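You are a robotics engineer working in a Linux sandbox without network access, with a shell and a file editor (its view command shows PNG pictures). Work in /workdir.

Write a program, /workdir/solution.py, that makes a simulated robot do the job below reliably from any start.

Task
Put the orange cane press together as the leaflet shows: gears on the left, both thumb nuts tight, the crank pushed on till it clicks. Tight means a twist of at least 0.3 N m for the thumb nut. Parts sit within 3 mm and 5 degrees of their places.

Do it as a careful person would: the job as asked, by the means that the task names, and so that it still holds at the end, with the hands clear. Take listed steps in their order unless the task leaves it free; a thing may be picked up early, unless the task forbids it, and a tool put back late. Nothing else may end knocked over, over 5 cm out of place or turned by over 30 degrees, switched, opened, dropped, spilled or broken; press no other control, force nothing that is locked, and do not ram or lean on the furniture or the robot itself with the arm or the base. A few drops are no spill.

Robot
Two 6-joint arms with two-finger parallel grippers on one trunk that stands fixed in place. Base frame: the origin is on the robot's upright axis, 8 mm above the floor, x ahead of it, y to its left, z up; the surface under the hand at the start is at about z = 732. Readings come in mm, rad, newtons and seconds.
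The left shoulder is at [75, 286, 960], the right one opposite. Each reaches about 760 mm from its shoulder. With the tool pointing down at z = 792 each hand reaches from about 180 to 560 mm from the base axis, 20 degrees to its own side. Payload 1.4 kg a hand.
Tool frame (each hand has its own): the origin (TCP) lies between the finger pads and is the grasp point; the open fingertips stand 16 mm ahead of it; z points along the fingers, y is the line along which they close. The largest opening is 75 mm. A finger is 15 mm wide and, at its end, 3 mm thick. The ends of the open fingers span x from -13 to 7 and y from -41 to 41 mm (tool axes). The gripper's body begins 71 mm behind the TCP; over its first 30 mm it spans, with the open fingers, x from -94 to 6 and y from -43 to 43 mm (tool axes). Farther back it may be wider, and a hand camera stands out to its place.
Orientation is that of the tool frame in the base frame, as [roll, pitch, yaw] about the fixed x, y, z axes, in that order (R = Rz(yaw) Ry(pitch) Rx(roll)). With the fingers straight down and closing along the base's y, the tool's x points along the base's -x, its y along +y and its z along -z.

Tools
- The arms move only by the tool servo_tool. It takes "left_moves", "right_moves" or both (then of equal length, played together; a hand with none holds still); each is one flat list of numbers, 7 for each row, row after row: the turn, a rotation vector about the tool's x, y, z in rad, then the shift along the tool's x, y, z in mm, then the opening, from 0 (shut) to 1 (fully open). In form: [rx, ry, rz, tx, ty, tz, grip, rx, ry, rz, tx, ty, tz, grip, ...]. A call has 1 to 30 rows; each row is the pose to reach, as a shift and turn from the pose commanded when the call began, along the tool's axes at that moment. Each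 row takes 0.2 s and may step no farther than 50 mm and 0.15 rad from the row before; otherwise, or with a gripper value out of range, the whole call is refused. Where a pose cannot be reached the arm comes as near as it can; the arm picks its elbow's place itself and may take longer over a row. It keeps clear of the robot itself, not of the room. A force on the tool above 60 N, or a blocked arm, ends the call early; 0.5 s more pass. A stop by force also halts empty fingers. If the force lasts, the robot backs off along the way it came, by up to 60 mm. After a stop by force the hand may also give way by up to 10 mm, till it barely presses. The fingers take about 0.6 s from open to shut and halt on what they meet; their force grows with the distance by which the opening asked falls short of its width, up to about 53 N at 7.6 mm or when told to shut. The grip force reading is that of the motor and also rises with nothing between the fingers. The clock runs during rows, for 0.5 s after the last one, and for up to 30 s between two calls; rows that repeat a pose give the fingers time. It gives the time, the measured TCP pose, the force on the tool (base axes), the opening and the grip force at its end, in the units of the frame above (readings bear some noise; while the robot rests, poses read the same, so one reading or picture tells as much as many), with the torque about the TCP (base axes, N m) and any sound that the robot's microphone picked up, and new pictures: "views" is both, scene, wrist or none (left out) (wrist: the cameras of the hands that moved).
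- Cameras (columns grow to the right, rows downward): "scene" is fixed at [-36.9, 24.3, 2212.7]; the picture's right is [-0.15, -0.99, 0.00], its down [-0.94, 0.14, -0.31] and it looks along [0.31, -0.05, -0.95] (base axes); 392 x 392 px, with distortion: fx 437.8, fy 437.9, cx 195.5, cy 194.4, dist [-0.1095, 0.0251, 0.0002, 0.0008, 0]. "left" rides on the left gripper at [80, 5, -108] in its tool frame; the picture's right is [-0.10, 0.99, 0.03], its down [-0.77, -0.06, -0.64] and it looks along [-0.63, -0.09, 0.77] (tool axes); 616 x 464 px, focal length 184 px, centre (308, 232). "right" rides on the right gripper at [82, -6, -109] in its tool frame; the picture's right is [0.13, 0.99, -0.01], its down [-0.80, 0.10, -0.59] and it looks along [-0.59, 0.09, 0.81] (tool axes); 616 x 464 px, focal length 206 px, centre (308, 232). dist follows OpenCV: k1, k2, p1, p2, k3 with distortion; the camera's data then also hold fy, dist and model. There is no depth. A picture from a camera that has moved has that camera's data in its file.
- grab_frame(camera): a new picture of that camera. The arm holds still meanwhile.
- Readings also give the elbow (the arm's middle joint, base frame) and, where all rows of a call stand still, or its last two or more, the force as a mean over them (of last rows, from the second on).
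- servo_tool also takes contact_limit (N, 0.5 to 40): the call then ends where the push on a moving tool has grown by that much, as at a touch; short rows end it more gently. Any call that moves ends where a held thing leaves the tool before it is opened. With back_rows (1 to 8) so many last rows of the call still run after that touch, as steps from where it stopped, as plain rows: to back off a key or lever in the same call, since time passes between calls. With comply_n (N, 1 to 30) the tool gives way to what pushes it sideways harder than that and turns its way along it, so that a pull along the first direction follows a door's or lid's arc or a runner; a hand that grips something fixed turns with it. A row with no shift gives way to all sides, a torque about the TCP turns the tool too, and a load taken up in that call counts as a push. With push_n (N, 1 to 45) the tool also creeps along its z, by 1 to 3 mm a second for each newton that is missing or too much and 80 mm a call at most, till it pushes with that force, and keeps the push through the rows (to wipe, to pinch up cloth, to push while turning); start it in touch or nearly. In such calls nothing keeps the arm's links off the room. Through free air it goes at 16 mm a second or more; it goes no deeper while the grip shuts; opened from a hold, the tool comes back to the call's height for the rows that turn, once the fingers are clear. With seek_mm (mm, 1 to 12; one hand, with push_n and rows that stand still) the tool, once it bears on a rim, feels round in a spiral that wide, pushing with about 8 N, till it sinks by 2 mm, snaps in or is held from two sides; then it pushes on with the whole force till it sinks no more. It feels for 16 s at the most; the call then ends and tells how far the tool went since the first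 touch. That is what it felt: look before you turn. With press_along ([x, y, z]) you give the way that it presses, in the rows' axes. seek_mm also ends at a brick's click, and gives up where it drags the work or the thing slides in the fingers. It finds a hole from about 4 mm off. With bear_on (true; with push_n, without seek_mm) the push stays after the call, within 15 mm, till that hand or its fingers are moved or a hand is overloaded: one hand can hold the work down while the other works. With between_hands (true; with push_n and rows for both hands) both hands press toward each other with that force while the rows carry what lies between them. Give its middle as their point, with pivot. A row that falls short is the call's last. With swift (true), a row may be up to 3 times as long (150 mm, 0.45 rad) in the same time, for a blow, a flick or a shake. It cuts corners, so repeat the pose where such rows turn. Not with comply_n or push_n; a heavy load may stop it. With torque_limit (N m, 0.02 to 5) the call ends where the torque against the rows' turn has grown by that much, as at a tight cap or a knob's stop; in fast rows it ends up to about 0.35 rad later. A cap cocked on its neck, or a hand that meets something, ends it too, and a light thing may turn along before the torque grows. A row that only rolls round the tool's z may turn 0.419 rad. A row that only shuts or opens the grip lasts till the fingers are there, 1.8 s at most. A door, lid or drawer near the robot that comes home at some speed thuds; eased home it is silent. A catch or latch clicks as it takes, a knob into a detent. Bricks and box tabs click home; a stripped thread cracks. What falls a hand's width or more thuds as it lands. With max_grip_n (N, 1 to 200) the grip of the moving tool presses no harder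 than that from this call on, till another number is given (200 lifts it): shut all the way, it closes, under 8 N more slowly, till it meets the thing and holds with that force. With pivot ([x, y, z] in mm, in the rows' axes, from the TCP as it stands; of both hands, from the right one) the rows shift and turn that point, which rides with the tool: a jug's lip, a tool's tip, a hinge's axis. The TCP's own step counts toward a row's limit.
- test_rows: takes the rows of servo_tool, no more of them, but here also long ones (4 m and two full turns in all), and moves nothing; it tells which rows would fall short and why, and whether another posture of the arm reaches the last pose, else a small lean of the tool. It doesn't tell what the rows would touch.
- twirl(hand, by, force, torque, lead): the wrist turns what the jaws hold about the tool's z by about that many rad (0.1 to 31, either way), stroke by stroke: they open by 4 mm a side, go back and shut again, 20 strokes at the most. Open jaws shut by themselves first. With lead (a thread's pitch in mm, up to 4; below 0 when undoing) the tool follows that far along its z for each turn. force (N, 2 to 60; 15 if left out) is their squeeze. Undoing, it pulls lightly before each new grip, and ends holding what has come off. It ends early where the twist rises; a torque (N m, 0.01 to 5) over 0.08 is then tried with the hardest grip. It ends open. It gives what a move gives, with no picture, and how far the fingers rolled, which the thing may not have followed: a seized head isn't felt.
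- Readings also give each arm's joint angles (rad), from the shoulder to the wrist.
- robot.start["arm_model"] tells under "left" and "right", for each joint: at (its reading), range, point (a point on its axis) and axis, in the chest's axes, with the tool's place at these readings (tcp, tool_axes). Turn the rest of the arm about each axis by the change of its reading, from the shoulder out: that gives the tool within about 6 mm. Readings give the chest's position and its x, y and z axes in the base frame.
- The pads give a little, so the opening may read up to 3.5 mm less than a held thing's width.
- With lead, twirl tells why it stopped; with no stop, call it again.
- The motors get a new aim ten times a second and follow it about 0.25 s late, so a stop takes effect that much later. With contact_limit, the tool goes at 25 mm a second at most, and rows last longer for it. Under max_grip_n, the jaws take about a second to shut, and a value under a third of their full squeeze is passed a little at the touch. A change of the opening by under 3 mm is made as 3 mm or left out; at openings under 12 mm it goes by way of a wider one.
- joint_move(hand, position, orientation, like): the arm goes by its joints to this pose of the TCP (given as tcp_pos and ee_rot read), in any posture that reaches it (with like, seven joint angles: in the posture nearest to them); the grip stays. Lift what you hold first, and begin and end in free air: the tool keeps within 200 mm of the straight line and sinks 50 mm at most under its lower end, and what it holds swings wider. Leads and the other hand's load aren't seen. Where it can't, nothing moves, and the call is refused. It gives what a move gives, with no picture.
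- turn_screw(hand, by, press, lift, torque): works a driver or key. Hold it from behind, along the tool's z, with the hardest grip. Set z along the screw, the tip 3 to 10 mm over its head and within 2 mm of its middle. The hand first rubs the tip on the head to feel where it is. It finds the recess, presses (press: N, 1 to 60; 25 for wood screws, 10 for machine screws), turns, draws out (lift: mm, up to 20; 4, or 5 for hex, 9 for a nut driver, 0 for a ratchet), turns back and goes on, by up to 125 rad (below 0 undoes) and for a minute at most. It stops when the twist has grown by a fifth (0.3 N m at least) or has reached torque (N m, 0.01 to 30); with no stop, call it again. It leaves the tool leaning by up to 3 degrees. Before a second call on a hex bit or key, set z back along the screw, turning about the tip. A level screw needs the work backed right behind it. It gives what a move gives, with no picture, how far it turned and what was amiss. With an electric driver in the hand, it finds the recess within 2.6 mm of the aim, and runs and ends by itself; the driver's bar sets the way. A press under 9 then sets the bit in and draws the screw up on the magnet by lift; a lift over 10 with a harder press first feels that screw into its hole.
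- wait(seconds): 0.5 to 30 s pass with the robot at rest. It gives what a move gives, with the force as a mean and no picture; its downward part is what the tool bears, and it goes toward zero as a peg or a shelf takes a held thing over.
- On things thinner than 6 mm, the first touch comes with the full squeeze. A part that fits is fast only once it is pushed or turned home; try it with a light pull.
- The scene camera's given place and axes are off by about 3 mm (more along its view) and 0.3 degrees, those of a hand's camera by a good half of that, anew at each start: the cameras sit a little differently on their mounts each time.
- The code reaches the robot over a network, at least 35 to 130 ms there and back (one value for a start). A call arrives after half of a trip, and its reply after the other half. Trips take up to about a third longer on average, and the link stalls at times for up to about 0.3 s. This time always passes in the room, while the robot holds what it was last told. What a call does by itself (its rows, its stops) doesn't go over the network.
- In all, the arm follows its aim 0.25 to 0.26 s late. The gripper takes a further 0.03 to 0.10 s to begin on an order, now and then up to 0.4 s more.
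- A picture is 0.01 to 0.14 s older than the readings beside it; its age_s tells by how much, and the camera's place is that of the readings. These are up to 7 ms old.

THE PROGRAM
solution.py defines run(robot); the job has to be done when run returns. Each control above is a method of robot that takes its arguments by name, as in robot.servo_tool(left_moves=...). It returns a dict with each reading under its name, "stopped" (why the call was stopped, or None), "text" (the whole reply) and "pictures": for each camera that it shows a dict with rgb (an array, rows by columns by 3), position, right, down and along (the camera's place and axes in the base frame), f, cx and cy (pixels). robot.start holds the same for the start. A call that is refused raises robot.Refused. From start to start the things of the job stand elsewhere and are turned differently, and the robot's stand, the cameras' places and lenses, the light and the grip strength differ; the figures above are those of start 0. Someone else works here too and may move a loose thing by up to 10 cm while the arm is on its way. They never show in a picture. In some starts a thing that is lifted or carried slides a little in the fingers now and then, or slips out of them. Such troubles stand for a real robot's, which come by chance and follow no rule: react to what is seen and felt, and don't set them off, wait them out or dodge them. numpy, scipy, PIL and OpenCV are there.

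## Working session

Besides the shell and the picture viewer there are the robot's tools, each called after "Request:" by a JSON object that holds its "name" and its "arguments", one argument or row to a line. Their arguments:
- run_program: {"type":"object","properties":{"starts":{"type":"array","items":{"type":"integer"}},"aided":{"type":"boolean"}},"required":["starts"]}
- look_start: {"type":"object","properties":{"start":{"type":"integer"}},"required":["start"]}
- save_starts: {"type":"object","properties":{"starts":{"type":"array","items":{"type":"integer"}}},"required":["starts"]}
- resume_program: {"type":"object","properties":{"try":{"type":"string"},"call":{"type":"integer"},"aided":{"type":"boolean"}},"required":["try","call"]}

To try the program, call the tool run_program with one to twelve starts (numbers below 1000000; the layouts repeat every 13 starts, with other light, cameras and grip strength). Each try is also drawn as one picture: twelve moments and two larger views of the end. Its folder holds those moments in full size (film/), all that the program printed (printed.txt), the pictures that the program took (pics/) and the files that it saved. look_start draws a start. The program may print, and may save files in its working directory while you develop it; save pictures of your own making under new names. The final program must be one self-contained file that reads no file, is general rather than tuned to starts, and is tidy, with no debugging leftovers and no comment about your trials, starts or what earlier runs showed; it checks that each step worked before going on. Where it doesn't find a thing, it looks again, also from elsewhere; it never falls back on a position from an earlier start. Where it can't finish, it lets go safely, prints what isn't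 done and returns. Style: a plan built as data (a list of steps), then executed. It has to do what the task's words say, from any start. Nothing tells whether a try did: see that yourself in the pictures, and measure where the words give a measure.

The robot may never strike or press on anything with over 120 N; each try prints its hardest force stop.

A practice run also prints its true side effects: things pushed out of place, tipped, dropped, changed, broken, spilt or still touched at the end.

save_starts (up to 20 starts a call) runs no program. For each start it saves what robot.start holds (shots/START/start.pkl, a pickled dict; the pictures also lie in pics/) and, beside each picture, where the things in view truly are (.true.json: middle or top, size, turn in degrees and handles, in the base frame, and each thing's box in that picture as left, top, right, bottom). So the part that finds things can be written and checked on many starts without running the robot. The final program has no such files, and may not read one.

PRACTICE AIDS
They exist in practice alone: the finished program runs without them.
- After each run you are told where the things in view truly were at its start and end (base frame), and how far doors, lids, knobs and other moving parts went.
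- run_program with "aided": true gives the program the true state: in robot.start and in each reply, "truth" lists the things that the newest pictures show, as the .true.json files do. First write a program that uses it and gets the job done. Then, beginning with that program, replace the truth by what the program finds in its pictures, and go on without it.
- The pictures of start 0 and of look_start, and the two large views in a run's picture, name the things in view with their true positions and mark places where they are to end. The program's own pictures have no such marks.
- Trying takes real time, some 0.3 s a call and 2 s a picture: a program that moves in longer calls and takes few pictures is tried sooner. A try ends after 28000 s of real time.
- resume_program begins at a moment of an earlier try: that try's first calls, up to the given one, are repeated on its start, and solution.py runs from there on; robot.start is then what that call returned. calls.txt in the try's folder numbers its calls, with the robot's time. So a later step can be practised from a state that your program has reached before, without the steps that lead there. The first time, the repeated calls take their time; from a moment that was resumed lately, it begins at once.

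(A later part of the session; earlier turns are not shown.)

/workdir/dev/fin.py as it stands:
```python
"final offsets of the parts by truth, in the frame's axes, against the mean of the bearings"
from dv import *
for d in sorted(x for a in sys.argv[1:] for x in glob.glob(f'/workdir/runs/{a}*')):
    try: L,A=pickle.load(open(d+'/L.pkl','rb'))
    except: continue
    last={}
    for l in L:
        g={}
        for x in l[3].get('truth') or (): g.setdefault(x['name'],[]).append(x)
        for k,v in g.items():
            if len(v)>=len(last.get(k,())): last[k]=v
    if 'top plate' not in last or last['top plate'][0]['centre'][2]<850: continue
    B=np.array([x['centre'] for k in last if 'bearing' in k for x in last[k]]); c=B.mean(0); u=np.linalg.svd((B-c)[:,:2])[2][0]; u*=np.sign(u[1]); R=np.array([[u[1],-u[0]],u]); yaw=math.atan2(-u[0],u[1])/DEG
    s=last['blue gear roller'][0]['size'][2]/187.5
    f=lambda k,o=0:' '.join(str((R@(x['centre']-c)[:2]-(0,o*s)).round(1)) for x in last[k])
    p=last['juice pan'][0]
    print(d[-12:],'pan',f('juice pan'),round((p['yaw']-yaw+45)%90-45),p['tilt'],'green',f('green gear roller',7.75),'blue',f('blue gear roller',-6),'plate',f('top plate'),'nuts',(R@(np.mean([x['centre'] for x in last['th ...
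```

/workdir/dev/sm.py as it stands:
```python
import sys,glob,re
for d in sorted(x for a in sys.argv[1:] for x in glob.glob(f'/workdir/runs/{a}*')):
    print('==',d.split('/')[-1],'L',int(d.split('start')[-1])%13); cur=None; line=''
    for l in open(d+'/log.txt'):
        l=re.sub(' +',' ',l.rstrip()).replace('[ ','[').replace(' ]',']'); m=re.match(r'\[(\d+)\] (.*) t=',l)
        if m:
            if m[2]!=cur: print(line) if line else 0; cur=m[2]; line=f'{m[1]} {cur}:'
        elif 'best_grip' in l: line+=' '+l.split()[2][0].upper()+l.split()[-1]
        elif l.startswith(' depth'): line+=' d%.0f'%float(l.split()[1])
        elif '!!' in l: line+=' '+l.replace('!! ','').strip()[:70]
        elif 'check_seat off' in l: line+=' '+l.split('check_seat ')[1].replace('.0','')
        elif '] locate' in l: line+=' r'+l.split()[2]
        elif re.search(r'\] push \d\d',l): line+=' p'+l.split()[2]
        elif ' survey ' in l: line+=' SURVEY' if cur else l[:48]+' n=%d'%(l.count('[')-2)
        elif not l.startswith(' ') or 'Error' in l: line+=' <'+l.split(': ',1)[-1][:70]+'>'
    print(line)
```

```bash
cd /workdir && ls && ls dev src && wc -l src/*.py && python3 dev/sm.py 044 2>&1 | tail -120
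```

```text
dev
pics
runs
shots
solution.py
src
start0
dev:
__pycache__
a.txt
b.txt
bad1.pkl
bad2.pkl
be0.py
build.py
c1.py
cal0.py
cfg.py
ck.py
ck2.py
ck3.py
ckf.py
ckv.pkl
ckv.py
ckv2.py
ckv3.pkl
ckv3.py
crop0.py
drift.py
drift2.py
dv.py
e.py
e1.py
ec.py
ed.py
fin.py
fr0.py
fr1.pkl
fr1.py
gm.py
gr0.py
harness.py
k0.py
kin0.py
lag.py
lay.py
lf.py
lg
ly2.py
mkobs.py
mkobs2.py
mont.py
obs014.pkl
obs019.pkl
ov.py
ovn.py
pa0.py
pf.py
pl.py
pl2.py
plf.py
posneg.pkl
press.py
pu.py
pu2.py
pu3.py
pu4.py
pu5.py
pu6.py
pulses.pkl
pv.pkl
pv.py
rnd.py
rnd2.py
rp.py
sh0.py
slips.py
sm.py
src_033
src_036
src_040
src_043
sv.py
sv2.py
sv3.py
sw.py
t1.py
t147.py
t2.py
t3.py
t4.py
t5.py
t6.py
t7.py
t8.py
t9.py
te.py
tk.py
tr.py
tsh.py
tsh2.py
tv.py
tz.py
vis0.py
w0.pkl
w1.pkl
w10.pkl
w12.pkl
w2.pkl
w3.pkl
w4.pkl
w5.pkl
w6.pkl
w7.pkl
w8.pkl
w9.pkl
z1.py
z2.py
z3.py
zoom.py

src:
p1_geometry.py
p2_shapes.py
p3_vision.py
p4_things.py
p5_filter.py
p6_world.py
p7_hand.py
p8_planner.py
p9_work.py
   180 src/p1_geometry.py
   208 src/p2_shapes.py
   223 src/p3_vision.py
    99 src/p4_things.py
   207 src/p5_filter.py
   281 src/p6_world.py
   187 src/p7_hand.py
   359 src/p8_planner.py
   513 src/p9_work.py
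  2257 total
== 044_start156 L 0
 [8-29] survey scale 0.967 [455. -165. 723.] thu n=13
29 juice pan: R0 d13 [70] stopped in row 3 (right hand): the held thing left the tool; the  r0.78 r0.67 r0.65 r0.68 <the fingers did not get to the juice pan> r0.76 r0.69 r0.64 r0.71 <the juice pan did not sit right> d13 r0.69 r0.72 off [-0. -0.6 0.4 0.4 1.6 0.4] truth [458, -155, 755] -92 0
188 left brass bearing: R25 d7 r0.73 off [0.1 0.2 0.1 0. -0.6 0.2] truth [458, -98, 787] 89 0
221 right brass bearing: L0 R20 d10 r0.66 off [0.5 0.2 -0. 0.8 -0. -0.8] truth [455, -210, 787] 88 0
267 green gear roller: R31 d6 d15 r0.68 off [-0.6 -0.8 -1.4 -0.8 0.7 0.4] truth [455, -147, 797] -2 90
298 left white bearing: R30 d6 r0.70 off [-0.9 0.1 1.6 0.9 0.1 0.] truth [458, -99, 819] 88 0
323 right white bearing: L15 R15 d10 r0.78 off [-0.3 -0.2 0.6 0.2 0. 0.5] truth [454, -210, 819] -92 0
366 blue gear roller: R21 d9 r0.65 off [1.1 -1.8 2.6 1. 2. -2.] truth [457, -162, 843] 5 91
394 left black bearing: L40 R5 d10 r0.68 off [-0.1 0.6 4.1 2. -2.1 -0.4] truth [458, -99, 863] 88 3
438 right black bearing: L15 R0 d8 r0.79 off [0.1 -0.9 -0.7 0.3 0.6 0.4] truth [454, -210, 858] 88 0
484 top plate: R45 d9 r0.69 off [0.8 0.8 0.4 1. 0. 0.2] truth [457, -153, 890] 88 1
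510 left thumb nut: R0 d6
698 right thumb nut: R0 d0 d1 d1 d1 d0 d1 d1 d10 r0.90 <the nut did not go down tight>
897 crank: R15 d2 d16 p12 p15 p18 p21 [932] heard: snap p24 p10 <END 954 1993.3 215.85746701800002>
== 044_start158 L 2
 [7-28] survey scale 1.031 [495. -151. 727.] thu n=13
28 juice pan: R0 d10 d16 r0.53 r0.71 r0.62 r0.72 <the juice pan did not sit right> d10 r0.67 r0.68 r0.53 r0.68 <the juice pan did not sit right> d13 r0.79 r0.71 r0.70 r0.67 <the fingers missed the juice pan> r0.68 r0.65 r0.69 r0.75 off [4.3 1.5 3. -0.3 -2.4 -0.4] truth [501, -150, 760] -96 3
247 left brass bearing: R20 [258] stopped in row 7 (right hand): the held thing left the tool; the <the right arm stopped short: stopped in row 7 (right hand): the held t> SURVEY R35 R40 d6 r0.46 off [-0.1 0.8 -0.7 -0.5 0.3 0.4] truth [502, -91, 791] 84 0
323 right brass bearing: L20 R20 d9 r0.66 off [-0.2 0.1 0.5 1. 0.4 -0.4] truth [489, -211, 791] 84 0
367 green gear roller: R20 d9 <the green gear roller did not go in> d13 r0.52 off [0.1 2.6 -2.6 0.6 1. 0.6] truth [496, -142, 802] -6 90
431 left white bearing: L45 d3 d4 d7 [475] stopped in row 16 (left hand): the force on the tool changed by  [485] stopped in row 6 (left hand): the force on the tool changed by a [494] stopped in row 8 (left hand): the force on the tool changed by a <the white bearing did not go in> d7 r0.64 off [0.1 0. 0.9 -0.4 -0.3 0.3] truth [502, -91, 826] -96 0
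520 right white bearing: L20 R20 d8 r0.65 off [-0.1 0.1 1. -0.1 0.1 -0.8] truth [490, -211, 826] -97 0
565 blue gear roller: R13 <the fingers did not get to the blue gear roller> R33 d7 r0.61 off [0.9 -0.9 2.2 -1.4 0.9 -0.6] truth [496, -159, 850] 174 90
609 left black bearing: R20 d4 d11 r0.73 off [-0.7 1.7 0.4 0.2 -0.1 0.3] truth [503, -91, 867] -96 0
635 right black bearing: L20 R20 d10 r0.80 off [-0.2 -0.1 1.3 -0.2 0.2 -0.] truth [489, -211, 867] 84 0
682 top plate: [682-682] best_pull PULL left [667. -67.] by [-31. 116.] tilt 44 [682-690] drag to [662. -50.] [690-690] best_pull PULL left [662. -50.] by [-31. 116.] tilt 44 [690-696] drag to [652. -32.] [696-696] best_pull PULL left [652. -32.] by [0. 120.] tilt 44 [696-702] drag to [653. -33.] [702-702] best_pull PULL left [653. -33.] by [0. 120.] tilt 44 [702-708] drag to [656. -28.] [708-708] best_pull PULL left [656. -28.] by [0. 120.] tilt 44 [708-714] drag to [662. 62.] L50 R30 d12 r0.71 off [-0.4 1.2 0.2 0.1 0.1 0.6] truth [496, -150, 901] 84 0
761 left thumb nut: R30 d8
915 right thumb nut: R30 d10
1064 crank: R8 R22 d14 p12 p15 p18 p21 [1110] heard: snap p24 p10 <END 1127 2443.2 596.387632709>
== 044_start159 L 3
 [6-27] survey scale 0.975 [474. -105. 739.] thu n=13
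27 juice pan: R0 d12 r0.60 r0.77 off [0.4 -0.8 -1.3 -2.1 2.2 -0.2] truth [468, -95, 760] -86 0
81 left brass bearing: L30 <the fingers did not get to the brass bearing> L30 <the fingers did not get to the brass bearing> SURVEY L10 R25 d12 r0.67 off [0.1 -0.1 -0.7 -0. -0.2 -0.] truth [463, -37, 793] 93 0
172 right brass bearing: L50 R20 d9 r0.61 off [0.1 -0.1 0.3 0.9 -0.3 -0.1] truth [469, -150, 793] 93 0
217 green gear roller: R13 d8 r0.67 off [1.4 -1.7 -0.5 -0.7 -1. -0.] truth [467, -89, 803] -177 90
247 left white bearing: L35 d3 d12 r0.58 off [-0.1 -0.6 0.6 -0.5 -0.2 0.1] truth [463, -37, 826] -87 0
272 right white bearing: L15 R15 d10 r0.62 off [0.5 -0.5 0.5 -0.4 -0.1 0.1] truth [470, -151, 826] -87 0
316 blue gear roller: R13 d9 r0.68 off [-0.3 0.7 0.6 -0.8 0.9 0.5] truth [466, -99, 849] 4 90
351 left black bearing: R35 R20 d7 r0.71 off [-0.7 0.6 0.7 0.5 0.1 -0.3] truth [463, -36, 866] -87 0
395 right black bearing: L30 R20 d7 r0.63 off [-0.3 0.1 -0.2 -0.1 -0.2 0.9] truth [469, -151, 866] 94 0
439 top plate: L50 <the top plate is not where it was> L50 d8 r0.70 off [2. 0.9 -2.5 -0. -0.1 0.2] truth [465, -93, 898] -87 0
469 left thumb nut: R35 d7
612 right thumb nut: R15 d1 d9
789 crank: L15 R22 d12 [827] heard: snap p10 <END 849 1777.4 191.868239251>
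== 044_start173 L 4
 [6-27] survey scale 0.931 [350. 58. 743.] thumb n=13
27 juice pan: L0 d16 r0.72 r0.76 off [-0.3 -0.3 -0.5 0.7 0.4 1.7] truth [354, 58, 762] 90 0
72 left brass bearing: R25 d9 r0.62 off [0.4 -0.4 0.3 -0.4 -0.5 -0.6] truth [355, 113, 793] 89 0
95 right brass bearing: L20 d10 r0.53 off [0.2 -1. 1.2 0.6 -0.3 -0.9] truth [353, 4, 793] -91 0
129 green gear roller: L21 <the fingers did not get to the green gear roller> R31 d14 r0.62 off [-0.8 0.3 -0.5 -0. -1.3 0.2] truth [353, 65, 803] -1 90
177 left white bearing: L5 d10 r0.58 off [-0.3 0.8 2.4 -1.1 0.2 0.4] truth [355, 113, 826] -90 0
207 right white bearing: L15 d8 r0.62 off [0.1 -0.2 1. -0.3 -0.1 -1.] truth [353, 4, 826] 88 0
236 blue gear roller: R20 d14 r0.71 off [-0.7 -1. 0.2 -0.6 -1.8 -0.1] truth [353, 51, 847] -1 90
278 left black bearing: L0 d10 r0.66 off [0. -0.4 0.3 0.3 0. -0.2] truth [355, 113, 863] -91 0
305 right black bearing: L15 d10 r0.76 off [0.3 -1. 0.2 -0.8 0. -0.] truth [353, 4, 863] -91 0
329 top plate: L25 d9 r0.76 off [0.9 1.7 -0.1 -0.3 0.3 0.2] truth [355, 60, 894] -91 0
362 left thumb nut: L25 d11
481 right thumb nut: L15 d-0 d0 d0 d0 d0 d1 d0 d1 d1 d1 d1 d1 d1 d1 d0 d1 d1 d1 d1 d1 d8
696 crank: R8 d15 p12 p15 [723] heard: snap p18 p10 <END 742 1466.4 199.39955951000002>
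== 044_start202 L 7
 <the frame is not seen> [29-50] survey scale 0.927 [396. -168. 733.] th n=13
50 juice pan: R0 [61] heard: thud [64] SLIP 7 at [419 27 919] -> ([402, 93, 745], 0) <slip> SURVEY L20 [100] OK tilt 0 (0, 5)
100 left brass bearing: L40 <the fingers did not get to the brass bearing> R35 [122] heard: thud [125] SLIP 7 at [330 -130 945] -> ([302, -186, 745], 0) <slip> SURVEY L10 R5 [177] OK tilt 0 (0, 6)
177 right brass bearing: L5 [192] SLIP 15 at [307 100 802] -> ([287, 21, 745], 0) <slip> SURVEY L10 R20 [252] OK tilt 0 (0, 6)
252 green gear roller: R20 [262] heard: thud [265] SLIP 14 at [534 2 1003] -> ([518, -174, 761], 98) <slip> SURVEY R13 R31 [319] OK tilt 0 (92, 11)
319 left white bearing: R0 [329] heard: thud [332] SLIP 6 at [286 -286 923] -> ([331, -320, 753], 90) <slip> SURVEY R20 R30 [385] OK tilt 90 (90, 8)
385 right white bearing: L10 [400] SLIP 9 at [334 124 845] -> ([349, 149, 756], 0) <slip> SURVEY R30 [440] OK tilt 0 (0, 7)
440 blue gear roller: R13 [450] heard: thud [453] SLIP 8 at [440 -213 951] -> ([627, -255, 756], 92) <slip> SURVEY R40 L20 <the blue gear roller is not where it was> L20 [512] OK tilt 0 (92, 9)
512 left black bearing: L35 [522] heard: thud [525] SLIP 16 at [420 -86 916] -> ([390, -20, 753], 90) <slip> SURVEY <the black bearing is out of reach> SURVEY <the black bearing is out of reach> <the black bearing is out of reach> <the black bearing is out of reach> SURVEY <the black bearing is out of reach> <the black bearing is out of reach> <the black bearing is out of reach> SURVEY <the black bearing is out of reach> <the black bearing is out of reach> <the black bearing is out of reach> SURVEY <the black bearing is out of reach> <the black bearing is out of reach> <FAILED>
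631 right black bearing: <the black bearing is out of reach> <the black bearing is out of reach> SURVEY <the black bearing is out of reach> <the black bearing is out of reach> <the black bearing is out of reach> SURVEY <the black bearing is out of reach> <the black bearing is out of reach> <the black bearing is out of reach> SURVEY <the black bearing is out of reach> <the black bearing is out of reach> <the black bearing is out of reach> SURVEY <the black bearing is out of reach> <the black bearing is out of reach> <the black bearing is out of reach> <FAILED>
711 top plate: R25 [723] SLIP 5 at [576 -77 941] -> ([562, -80, 748], 0) <slip> SURVEY L50 [760] OK tilt 1 (0, 10)
760 left thumb nut: R5 [772] heard: thud [775] SLIP 15 at [374 -115 936] -> ([358, -17, 742], 0) <slip> SURVEY R10 [815] OK tilt 0 (0, 7)
815 right thumb nut: L20 <the fingers did not get to the thumb nut> R20 <the fingers did not get to the thumb nut> SURVEY L30 [875] heard: thud [878] SLIP 8 at [286 18 819] -> ([303, -5, 747], 90) <slip> SURVEY [901-901] best_pull PULL right [302. -1.] by [-0. -40.] tilt 12 [901-908] drag to [292. -32.] R0 [923] OK tilt 1 (180, 6)
923 crank: R15 [938] SLIP 5 at [345 -324 844] -> ([330, -356, 745], 90) <slip> SURVEY R15 [977] OK tilt 90 (90, 10) <END 978 2094.7 369.33564446699995>
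== 044_start203 L 8
 [6-27] survey scale 0.978 [420. -3. 729.] thumb n=13
27 juice pan: L0 [37] heard: thud [40] SLIP 16 at [400 -2 1061] -> ([280, 195, 806], 1) <slip> SURVEY R30 <the fingers did not get to the juice pan> SURVEY L30 <the fingers did not get to the juice pan> L25 <the fingers did not get to the juice pan> R40 <the fingers did not get to the juice pan> SURVEY R15 <the fingers did not get to the juice pan> R0 <the fingers did not get to the juice pan> R20 <the fingers did not get to the juice pan> SURVEY L20 <the fingers did not get to the juice pan> L5 <the fingers did not get to the juice pan> L25 <the fingers did not get to the juice pan> SURVEY R10 <the fingers did not get to the juice pan> R30 <the fingers did not get to the juice pan> <FAILED>
315 left brass bearing: L5 [330] SLIP 5 at [449 188 858] -> ([345, 221, 753], 90) <slip> SURVEY L10 L40 [382] OK tilt 90 (90, 11)
382 right brass bearing: L25 [396] SLIP 4 at [328 482 813] -> ([315, 477, 744], 0) <slip> SURVEY L30 [435] OK tilt 1 (0, 20)
435 green gear roller: R21 [448] SLIP 5 at [509 -248 947] -> ([397, -647, 756], 92) <slip> [449] heard: thud SURVEY SURVEY <no green gear roller is seen> SURVEY <no green gear roller is seen> SURVEY <no green gear roller is seen> SURVEY <no green gear roller is seen> SURVEY <no green gear roller is seen> SURVEY <no green gear roller is seen> SURVEY <no green gear roller is seen> SURVEY <no green gear roller is seen> SURVEY <no green gear roller is seen> SURVEY <no green gear roller is seen> SURVEY <no green gear roller is seen> SURVEY <no green gear roller is seen> <FAILED>
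713 left white bearing: L5 [727] SLIP 4 at [400 137 912] -> ([360, 135, 753], 90) <slip> SURVEY L20 L35 [778] OK tilt 90 (90, 14)
778 right white bearing: L30 [787] heard: thud [790] SLIP 21 at [423 -50 993] -> ([351, -24, 761], 64) <slip> SURVEY R24 <the white bearing is not where it was> SURVEY <the white bearing is out of reach> <the white bearing is out of reach> <the white bearing is out of reach> SURVEY <the white bearing is out of reach> <the white bearing is out of reach> <the white bearing is out of reach> SURVEY <the white bearing is out of reach> <the white bearing is out of reach> <the white bearing is out of reach> SURVEY <the white bearing is out of reach> <the white bearing is out of reach> <FAILED>
898 blue gear roller: R10 [909] heard: thud [912] SLIP 9 at [460 -29 982] -> ([713, -59, 756], 92) <slip> SURVEY <the blue gear roller is out of reach> SURVEY <the blue gear roller is out of reach> <the blue gear roller is out of reach> <the blue gear roller is out of reach> SURVEY <the blue gear roller is out of reach> <the blue gear roller is out of reach> <the blue gear roller is out of reach> SURVEY <the blue gear roller is out of reach> <the blue gear roller is out of reach> <the blue gear roller is out of reach> SURVEY <the blue gear roller is out of reach> <the blue gear roller is out of reach> <FAILED>
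1017 left black bearing: [1017-1017] best_pull PULL left [331. 58.] by [-28. 28.] tilt 12 <the black bearing is not where it was> L10 [1031] heard: thud [1034] SLIP 9 at [353 97 944] -> ([268, 80, 746], 90) <slip> SURVEY L20 [1069] OK tilt 1 (0, 8)
1069 right black bearing: R35 [1080] heard: thud [1083] SLIP 17 at [395 -149 905] -> ([342, -449, 750], 0) <slip> SURVEY R15 [1120] OK tilt 1 (0, 8)
1120 top plate: L30 [1136] SLIP 11 at [432 2 944] -> ([653, -35, 753], 165) <slip> SURVEY R45 <the top plate is gone> SURVEY R50 <the top plate is gone> SURVEY [1205-1205] best_pull PULL right [691. -720.] by [-60. 104.] tilt 52 <the top plate is gone> SURVEY R40 <the top plate is gone> SURVEY [1251-1251] best_pull PULL right [634. -684.] by [-60. 104.] tilt 44 <the top plate is gone> SURVEY [1275-1275] best_pull PULL right [666. -696.] by [-85. 85.] tilt 52 <the top plate is not where it was> [1277-1277] best_pull PULL right [621. -726.] by [-60. 104.] tilt 44 <the top plate is gone> SURVEY [1301-1301] best_pull PULL right [651. -686.] by [-60. 104.] tilt 36 <the top plate is gone> SURVEY L20 <the top plate is gone> SURVEY [1347-1347] best_pull PULL right [682. -700.] by [-85. 85.] tilt 52 <the top plate is not where it was> SURVEY [1371-1371] best_pull PULL right [712. -722.] by [-60. 104.] tilt 60 <the top plate is gone> SURVEY [1393-1393] best_pull PULL right [675. -699.] by [-85. 85.] tilt 52 <the top plate is gone> <FAILED>
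1395 left thumb nut: [1395-1395] best_pull PULL right [287. -154.] by [-10. 39.] tilt 4 [1395-1401] drag to [278. -125.] R25 [1416] SLIP 5 at [275 -140 868] -> ([261, -153, 747], 90) <slip> SURVEY [1439-1439] best_pull PULL right [269. -145.] by [20. 35.] tilt 4 [1439-1445] drag to [281. -120.] L20 R45 [1480] OK tilt 90 (0, 17)
1480 right thumb nut: R20 [1491] heard: thud [1494] SLIP 3 at [229 101 855] -> ([289, -85, 742], 0) <slip> SURVEY R15 [1534] OK tilt 0 (0, 8)
1534 crank: R0 [1547] SLIP 3 at [384 -168 835] -> ([325, -208, 745], 90) <slip> SURVEY R23 [1581] OK tilt 90 (90, 8) <END 1582 3497.5 726.104648614>
== 044_start205 L 10
 [6-27] survey scale 0.942 [504. -144. 748.] thu n=13
27 juice pan: R5 [37] heard: thud [40] SLIP 18 at [498 -140 972] -> ([555, -132, 778], 4) <slip> SURVEY <the juice pan is out of reach> SURVEY <the juice pan is out of reach> <the juice pan is out of reach> <the juice pan is out of reach> SURVEY <the juice pan is out of reach> <the juice pan is out of reach> <the juice pan is out of reach> SURVEY <the juice pan is out of reach> <the juice pan is out of reach> <the juice pan is out of reach> SURVEY <the juice pan is out of reach> <the juice pan is out of reach> <FAILED>
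143 left brass bearing: R20 [153] heard: thud [155] SLIP 5 at [340 -107 890] -> ([450, -324, 759], 0) <slip> SURVEY R25 [193] OK tilt 0 (0, 3) SURVEY
215 right brass bearing: <no brass bearing is seen> SURVEY <the brass bearing is out of reach> SURVEY <no brass bearing is seen> SURVEY <no brass bearing is seen> SURVEY <no brass bearing is seen> SURVEY <no brass bearing is seen> SURVEY <no brass bearing is seen> SURVEY <the brass bearing is out of reach> SURVEY <no brass bearing is seen> SURVEY <no brass bearing is seen> SURVEY <no brass bearing is seen> SURVEY <no brass bearing is seen> SURVEY <no brass bearing is seen> SURVEY <no brass bearing is seen> <FAILED>
478 green gear roller: R22 [489] heard: thud [492] SLIP 12 at [539 -153 975] -> ([450, -373, 778], 94) <slip> SURVEY R21 [525] stopped in row 26 (right hand): the force on the tool changed by [530] OK tilt 0 (99, 6)
530 left white bearing: R30 [542] SLIP 3 at [469 31 921] -> ([451, 36, 761], 90) <slip> SURVEY L35 R20 [593] OK tilt 0 (0, 8)
593 right white bearing: L20 [608] SLIP 7 at [489 109 865] -> ([375, 18, 771], 0) <slip> SURVEY L40 R25 [658] OK tilt 0 (0, 8)
658 blue gear roller: R40 <the blue gear roller is gone> SURVEY R40 <the blue gear roller is gone> SURVEY R40 <the blue gear roller is gone> SURVEY R40 <the blue gear roller is gone> SURVEY R30 <the blue gear roller is gone> SURVEY <the blue gear roller is out of reach> <the blue gear roller is out of reach> <the blue gear roller is out of reach> SURVEY <no blue gear roller is seen> SURVEY <no blue gear roller is seen> SURVEY R50 <the blue gear roller is gone> SURVEY <no blue gear roller is seen> SURVEY <no blue gear roller is seen> SURVEY <no blue gear roller is seen> <FAILED>
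901 left black bearing: L50 [914] SLIP 5 at [420 340 865] -> ([360, 339, 761], 90) <slip> SURVEY L35 R30 [966] OK tilt 0 (0, 4) SURVEY
989 right black bearing: <no black bearing is seen> SURVEY <no black bearing is seen> SURVEY <no black bearing is seen> SURVEY <no black bearing is seen> SURVEY <no black bearing is seen> SURVEY <no black bearing is seen> SURVEY <no black bearing is seen> SURVEY <no black bearing is seen> SURVEY <no black bearing is seen> SURVEY <no black bearing is seen> SURVEY <no black bearing is seen> SURVEY <no black bearing is seen> SURVEY <no black bearing is seen> SURVEY <no black bearing is seen> <FAILED>
1254 top plate: R35 <the top plate is gone> SURVEY R50 <the top plate is gone> SURVEY R35 <the top plate is gone> SURVEY R50 <the top plate is gone> SURVEY R35 <the top plate is gone> SURVEY L5 <the top plate is gone> SURVEY <no top plate is seen> SURVEY R50 <the top plate is gone> SURVEY L5 <the top plate is gone> SURVEY L35 <the top plate is gone> SURVEY L30 <the top plate is gone> SURVEY L20 <the top plate is gone> SURVEY L20 <the top plate is gone> SURVEY R45 <the top plate is gone> <FAILED>
1568 left thumb nut: R35 [1580] heard: thud [1583] SLIP 7 at [494 12 960] -> ([517, 24, 757], 0) <slip> SURVEY R25 [1623] OK tilt 0 (0, 5)
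1623 right thumb nut: R30 [1638] SLIP 3 at [379 157 875] -> ([381, 109, 757], 180) <slip> SURVEY L30 R45 <the thumb nut is not where it was> R25 [1696] OK tilt 0 (0, 9)
1696 crank: [1696-1696] best_pull PULL left [621. 154.] by [-20. -35.] tilt 28 [1696-1704] drag to [606. 127.] [1704-1704] best_pull PULL left [606. 127.] by [20. -35.] tilt 36 [1704-1710] drag to [628. 111.] [1710-1710] best_pull PULL left [628. 111.] by [-28. -28.] tilt 36 [1710-1716] drag to [611. 94.] [1716-1716] best_pull PULL left [611. 94.] by [10. 39.] tilt 36 [1716-1722] drag to [619. 120.] L37 [1733] heard: thud [1736] SLIP 8 at [587 132 914] -> ([590, 153, 760], 90) <slip> SURVEY L37 R15 [1793] OK tilt 90 (90, 6) <END 1795 4685.6 1357.928081499>
```

```bash
cd /workdir && python3 dev/fin.py 044 2>&1 | tail -120; cat cfg.py 2>/dev/null || cat dev/cfg.py
```

```text
044_start156 pan [ 2.  -0.8] 0 0 green [ 0.7 -0.2] blue [-0.8 -1.1] plate [1.  1.2] nuts [ 0.  -0.3]
044_start158 pan [4.7 1.5] 0 3 green [-0.   0.1] blue [ 0.7 -1.8] plate [-0.2 -0. ] nuts [-0.7 -0.1]
044_start159 pan [ 0.9 -1.2] 1 0 green [-0.7 -2.7] blue [-0.3 -0.3] plate [-2.   0.9] nuts [-0.5  0.4]
044_start173 pan [ 0.2 -0.5] 1 0 green [ 0.  -0.7] blue [ 0.3 -1.9] plate [1.1 1.5] nuts [0.2 0.5]
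def pre(w,P):
    if int(os.getcwd().split('start')[-1])>=200:
        import slips; slips.arm_slips(w,P)
```

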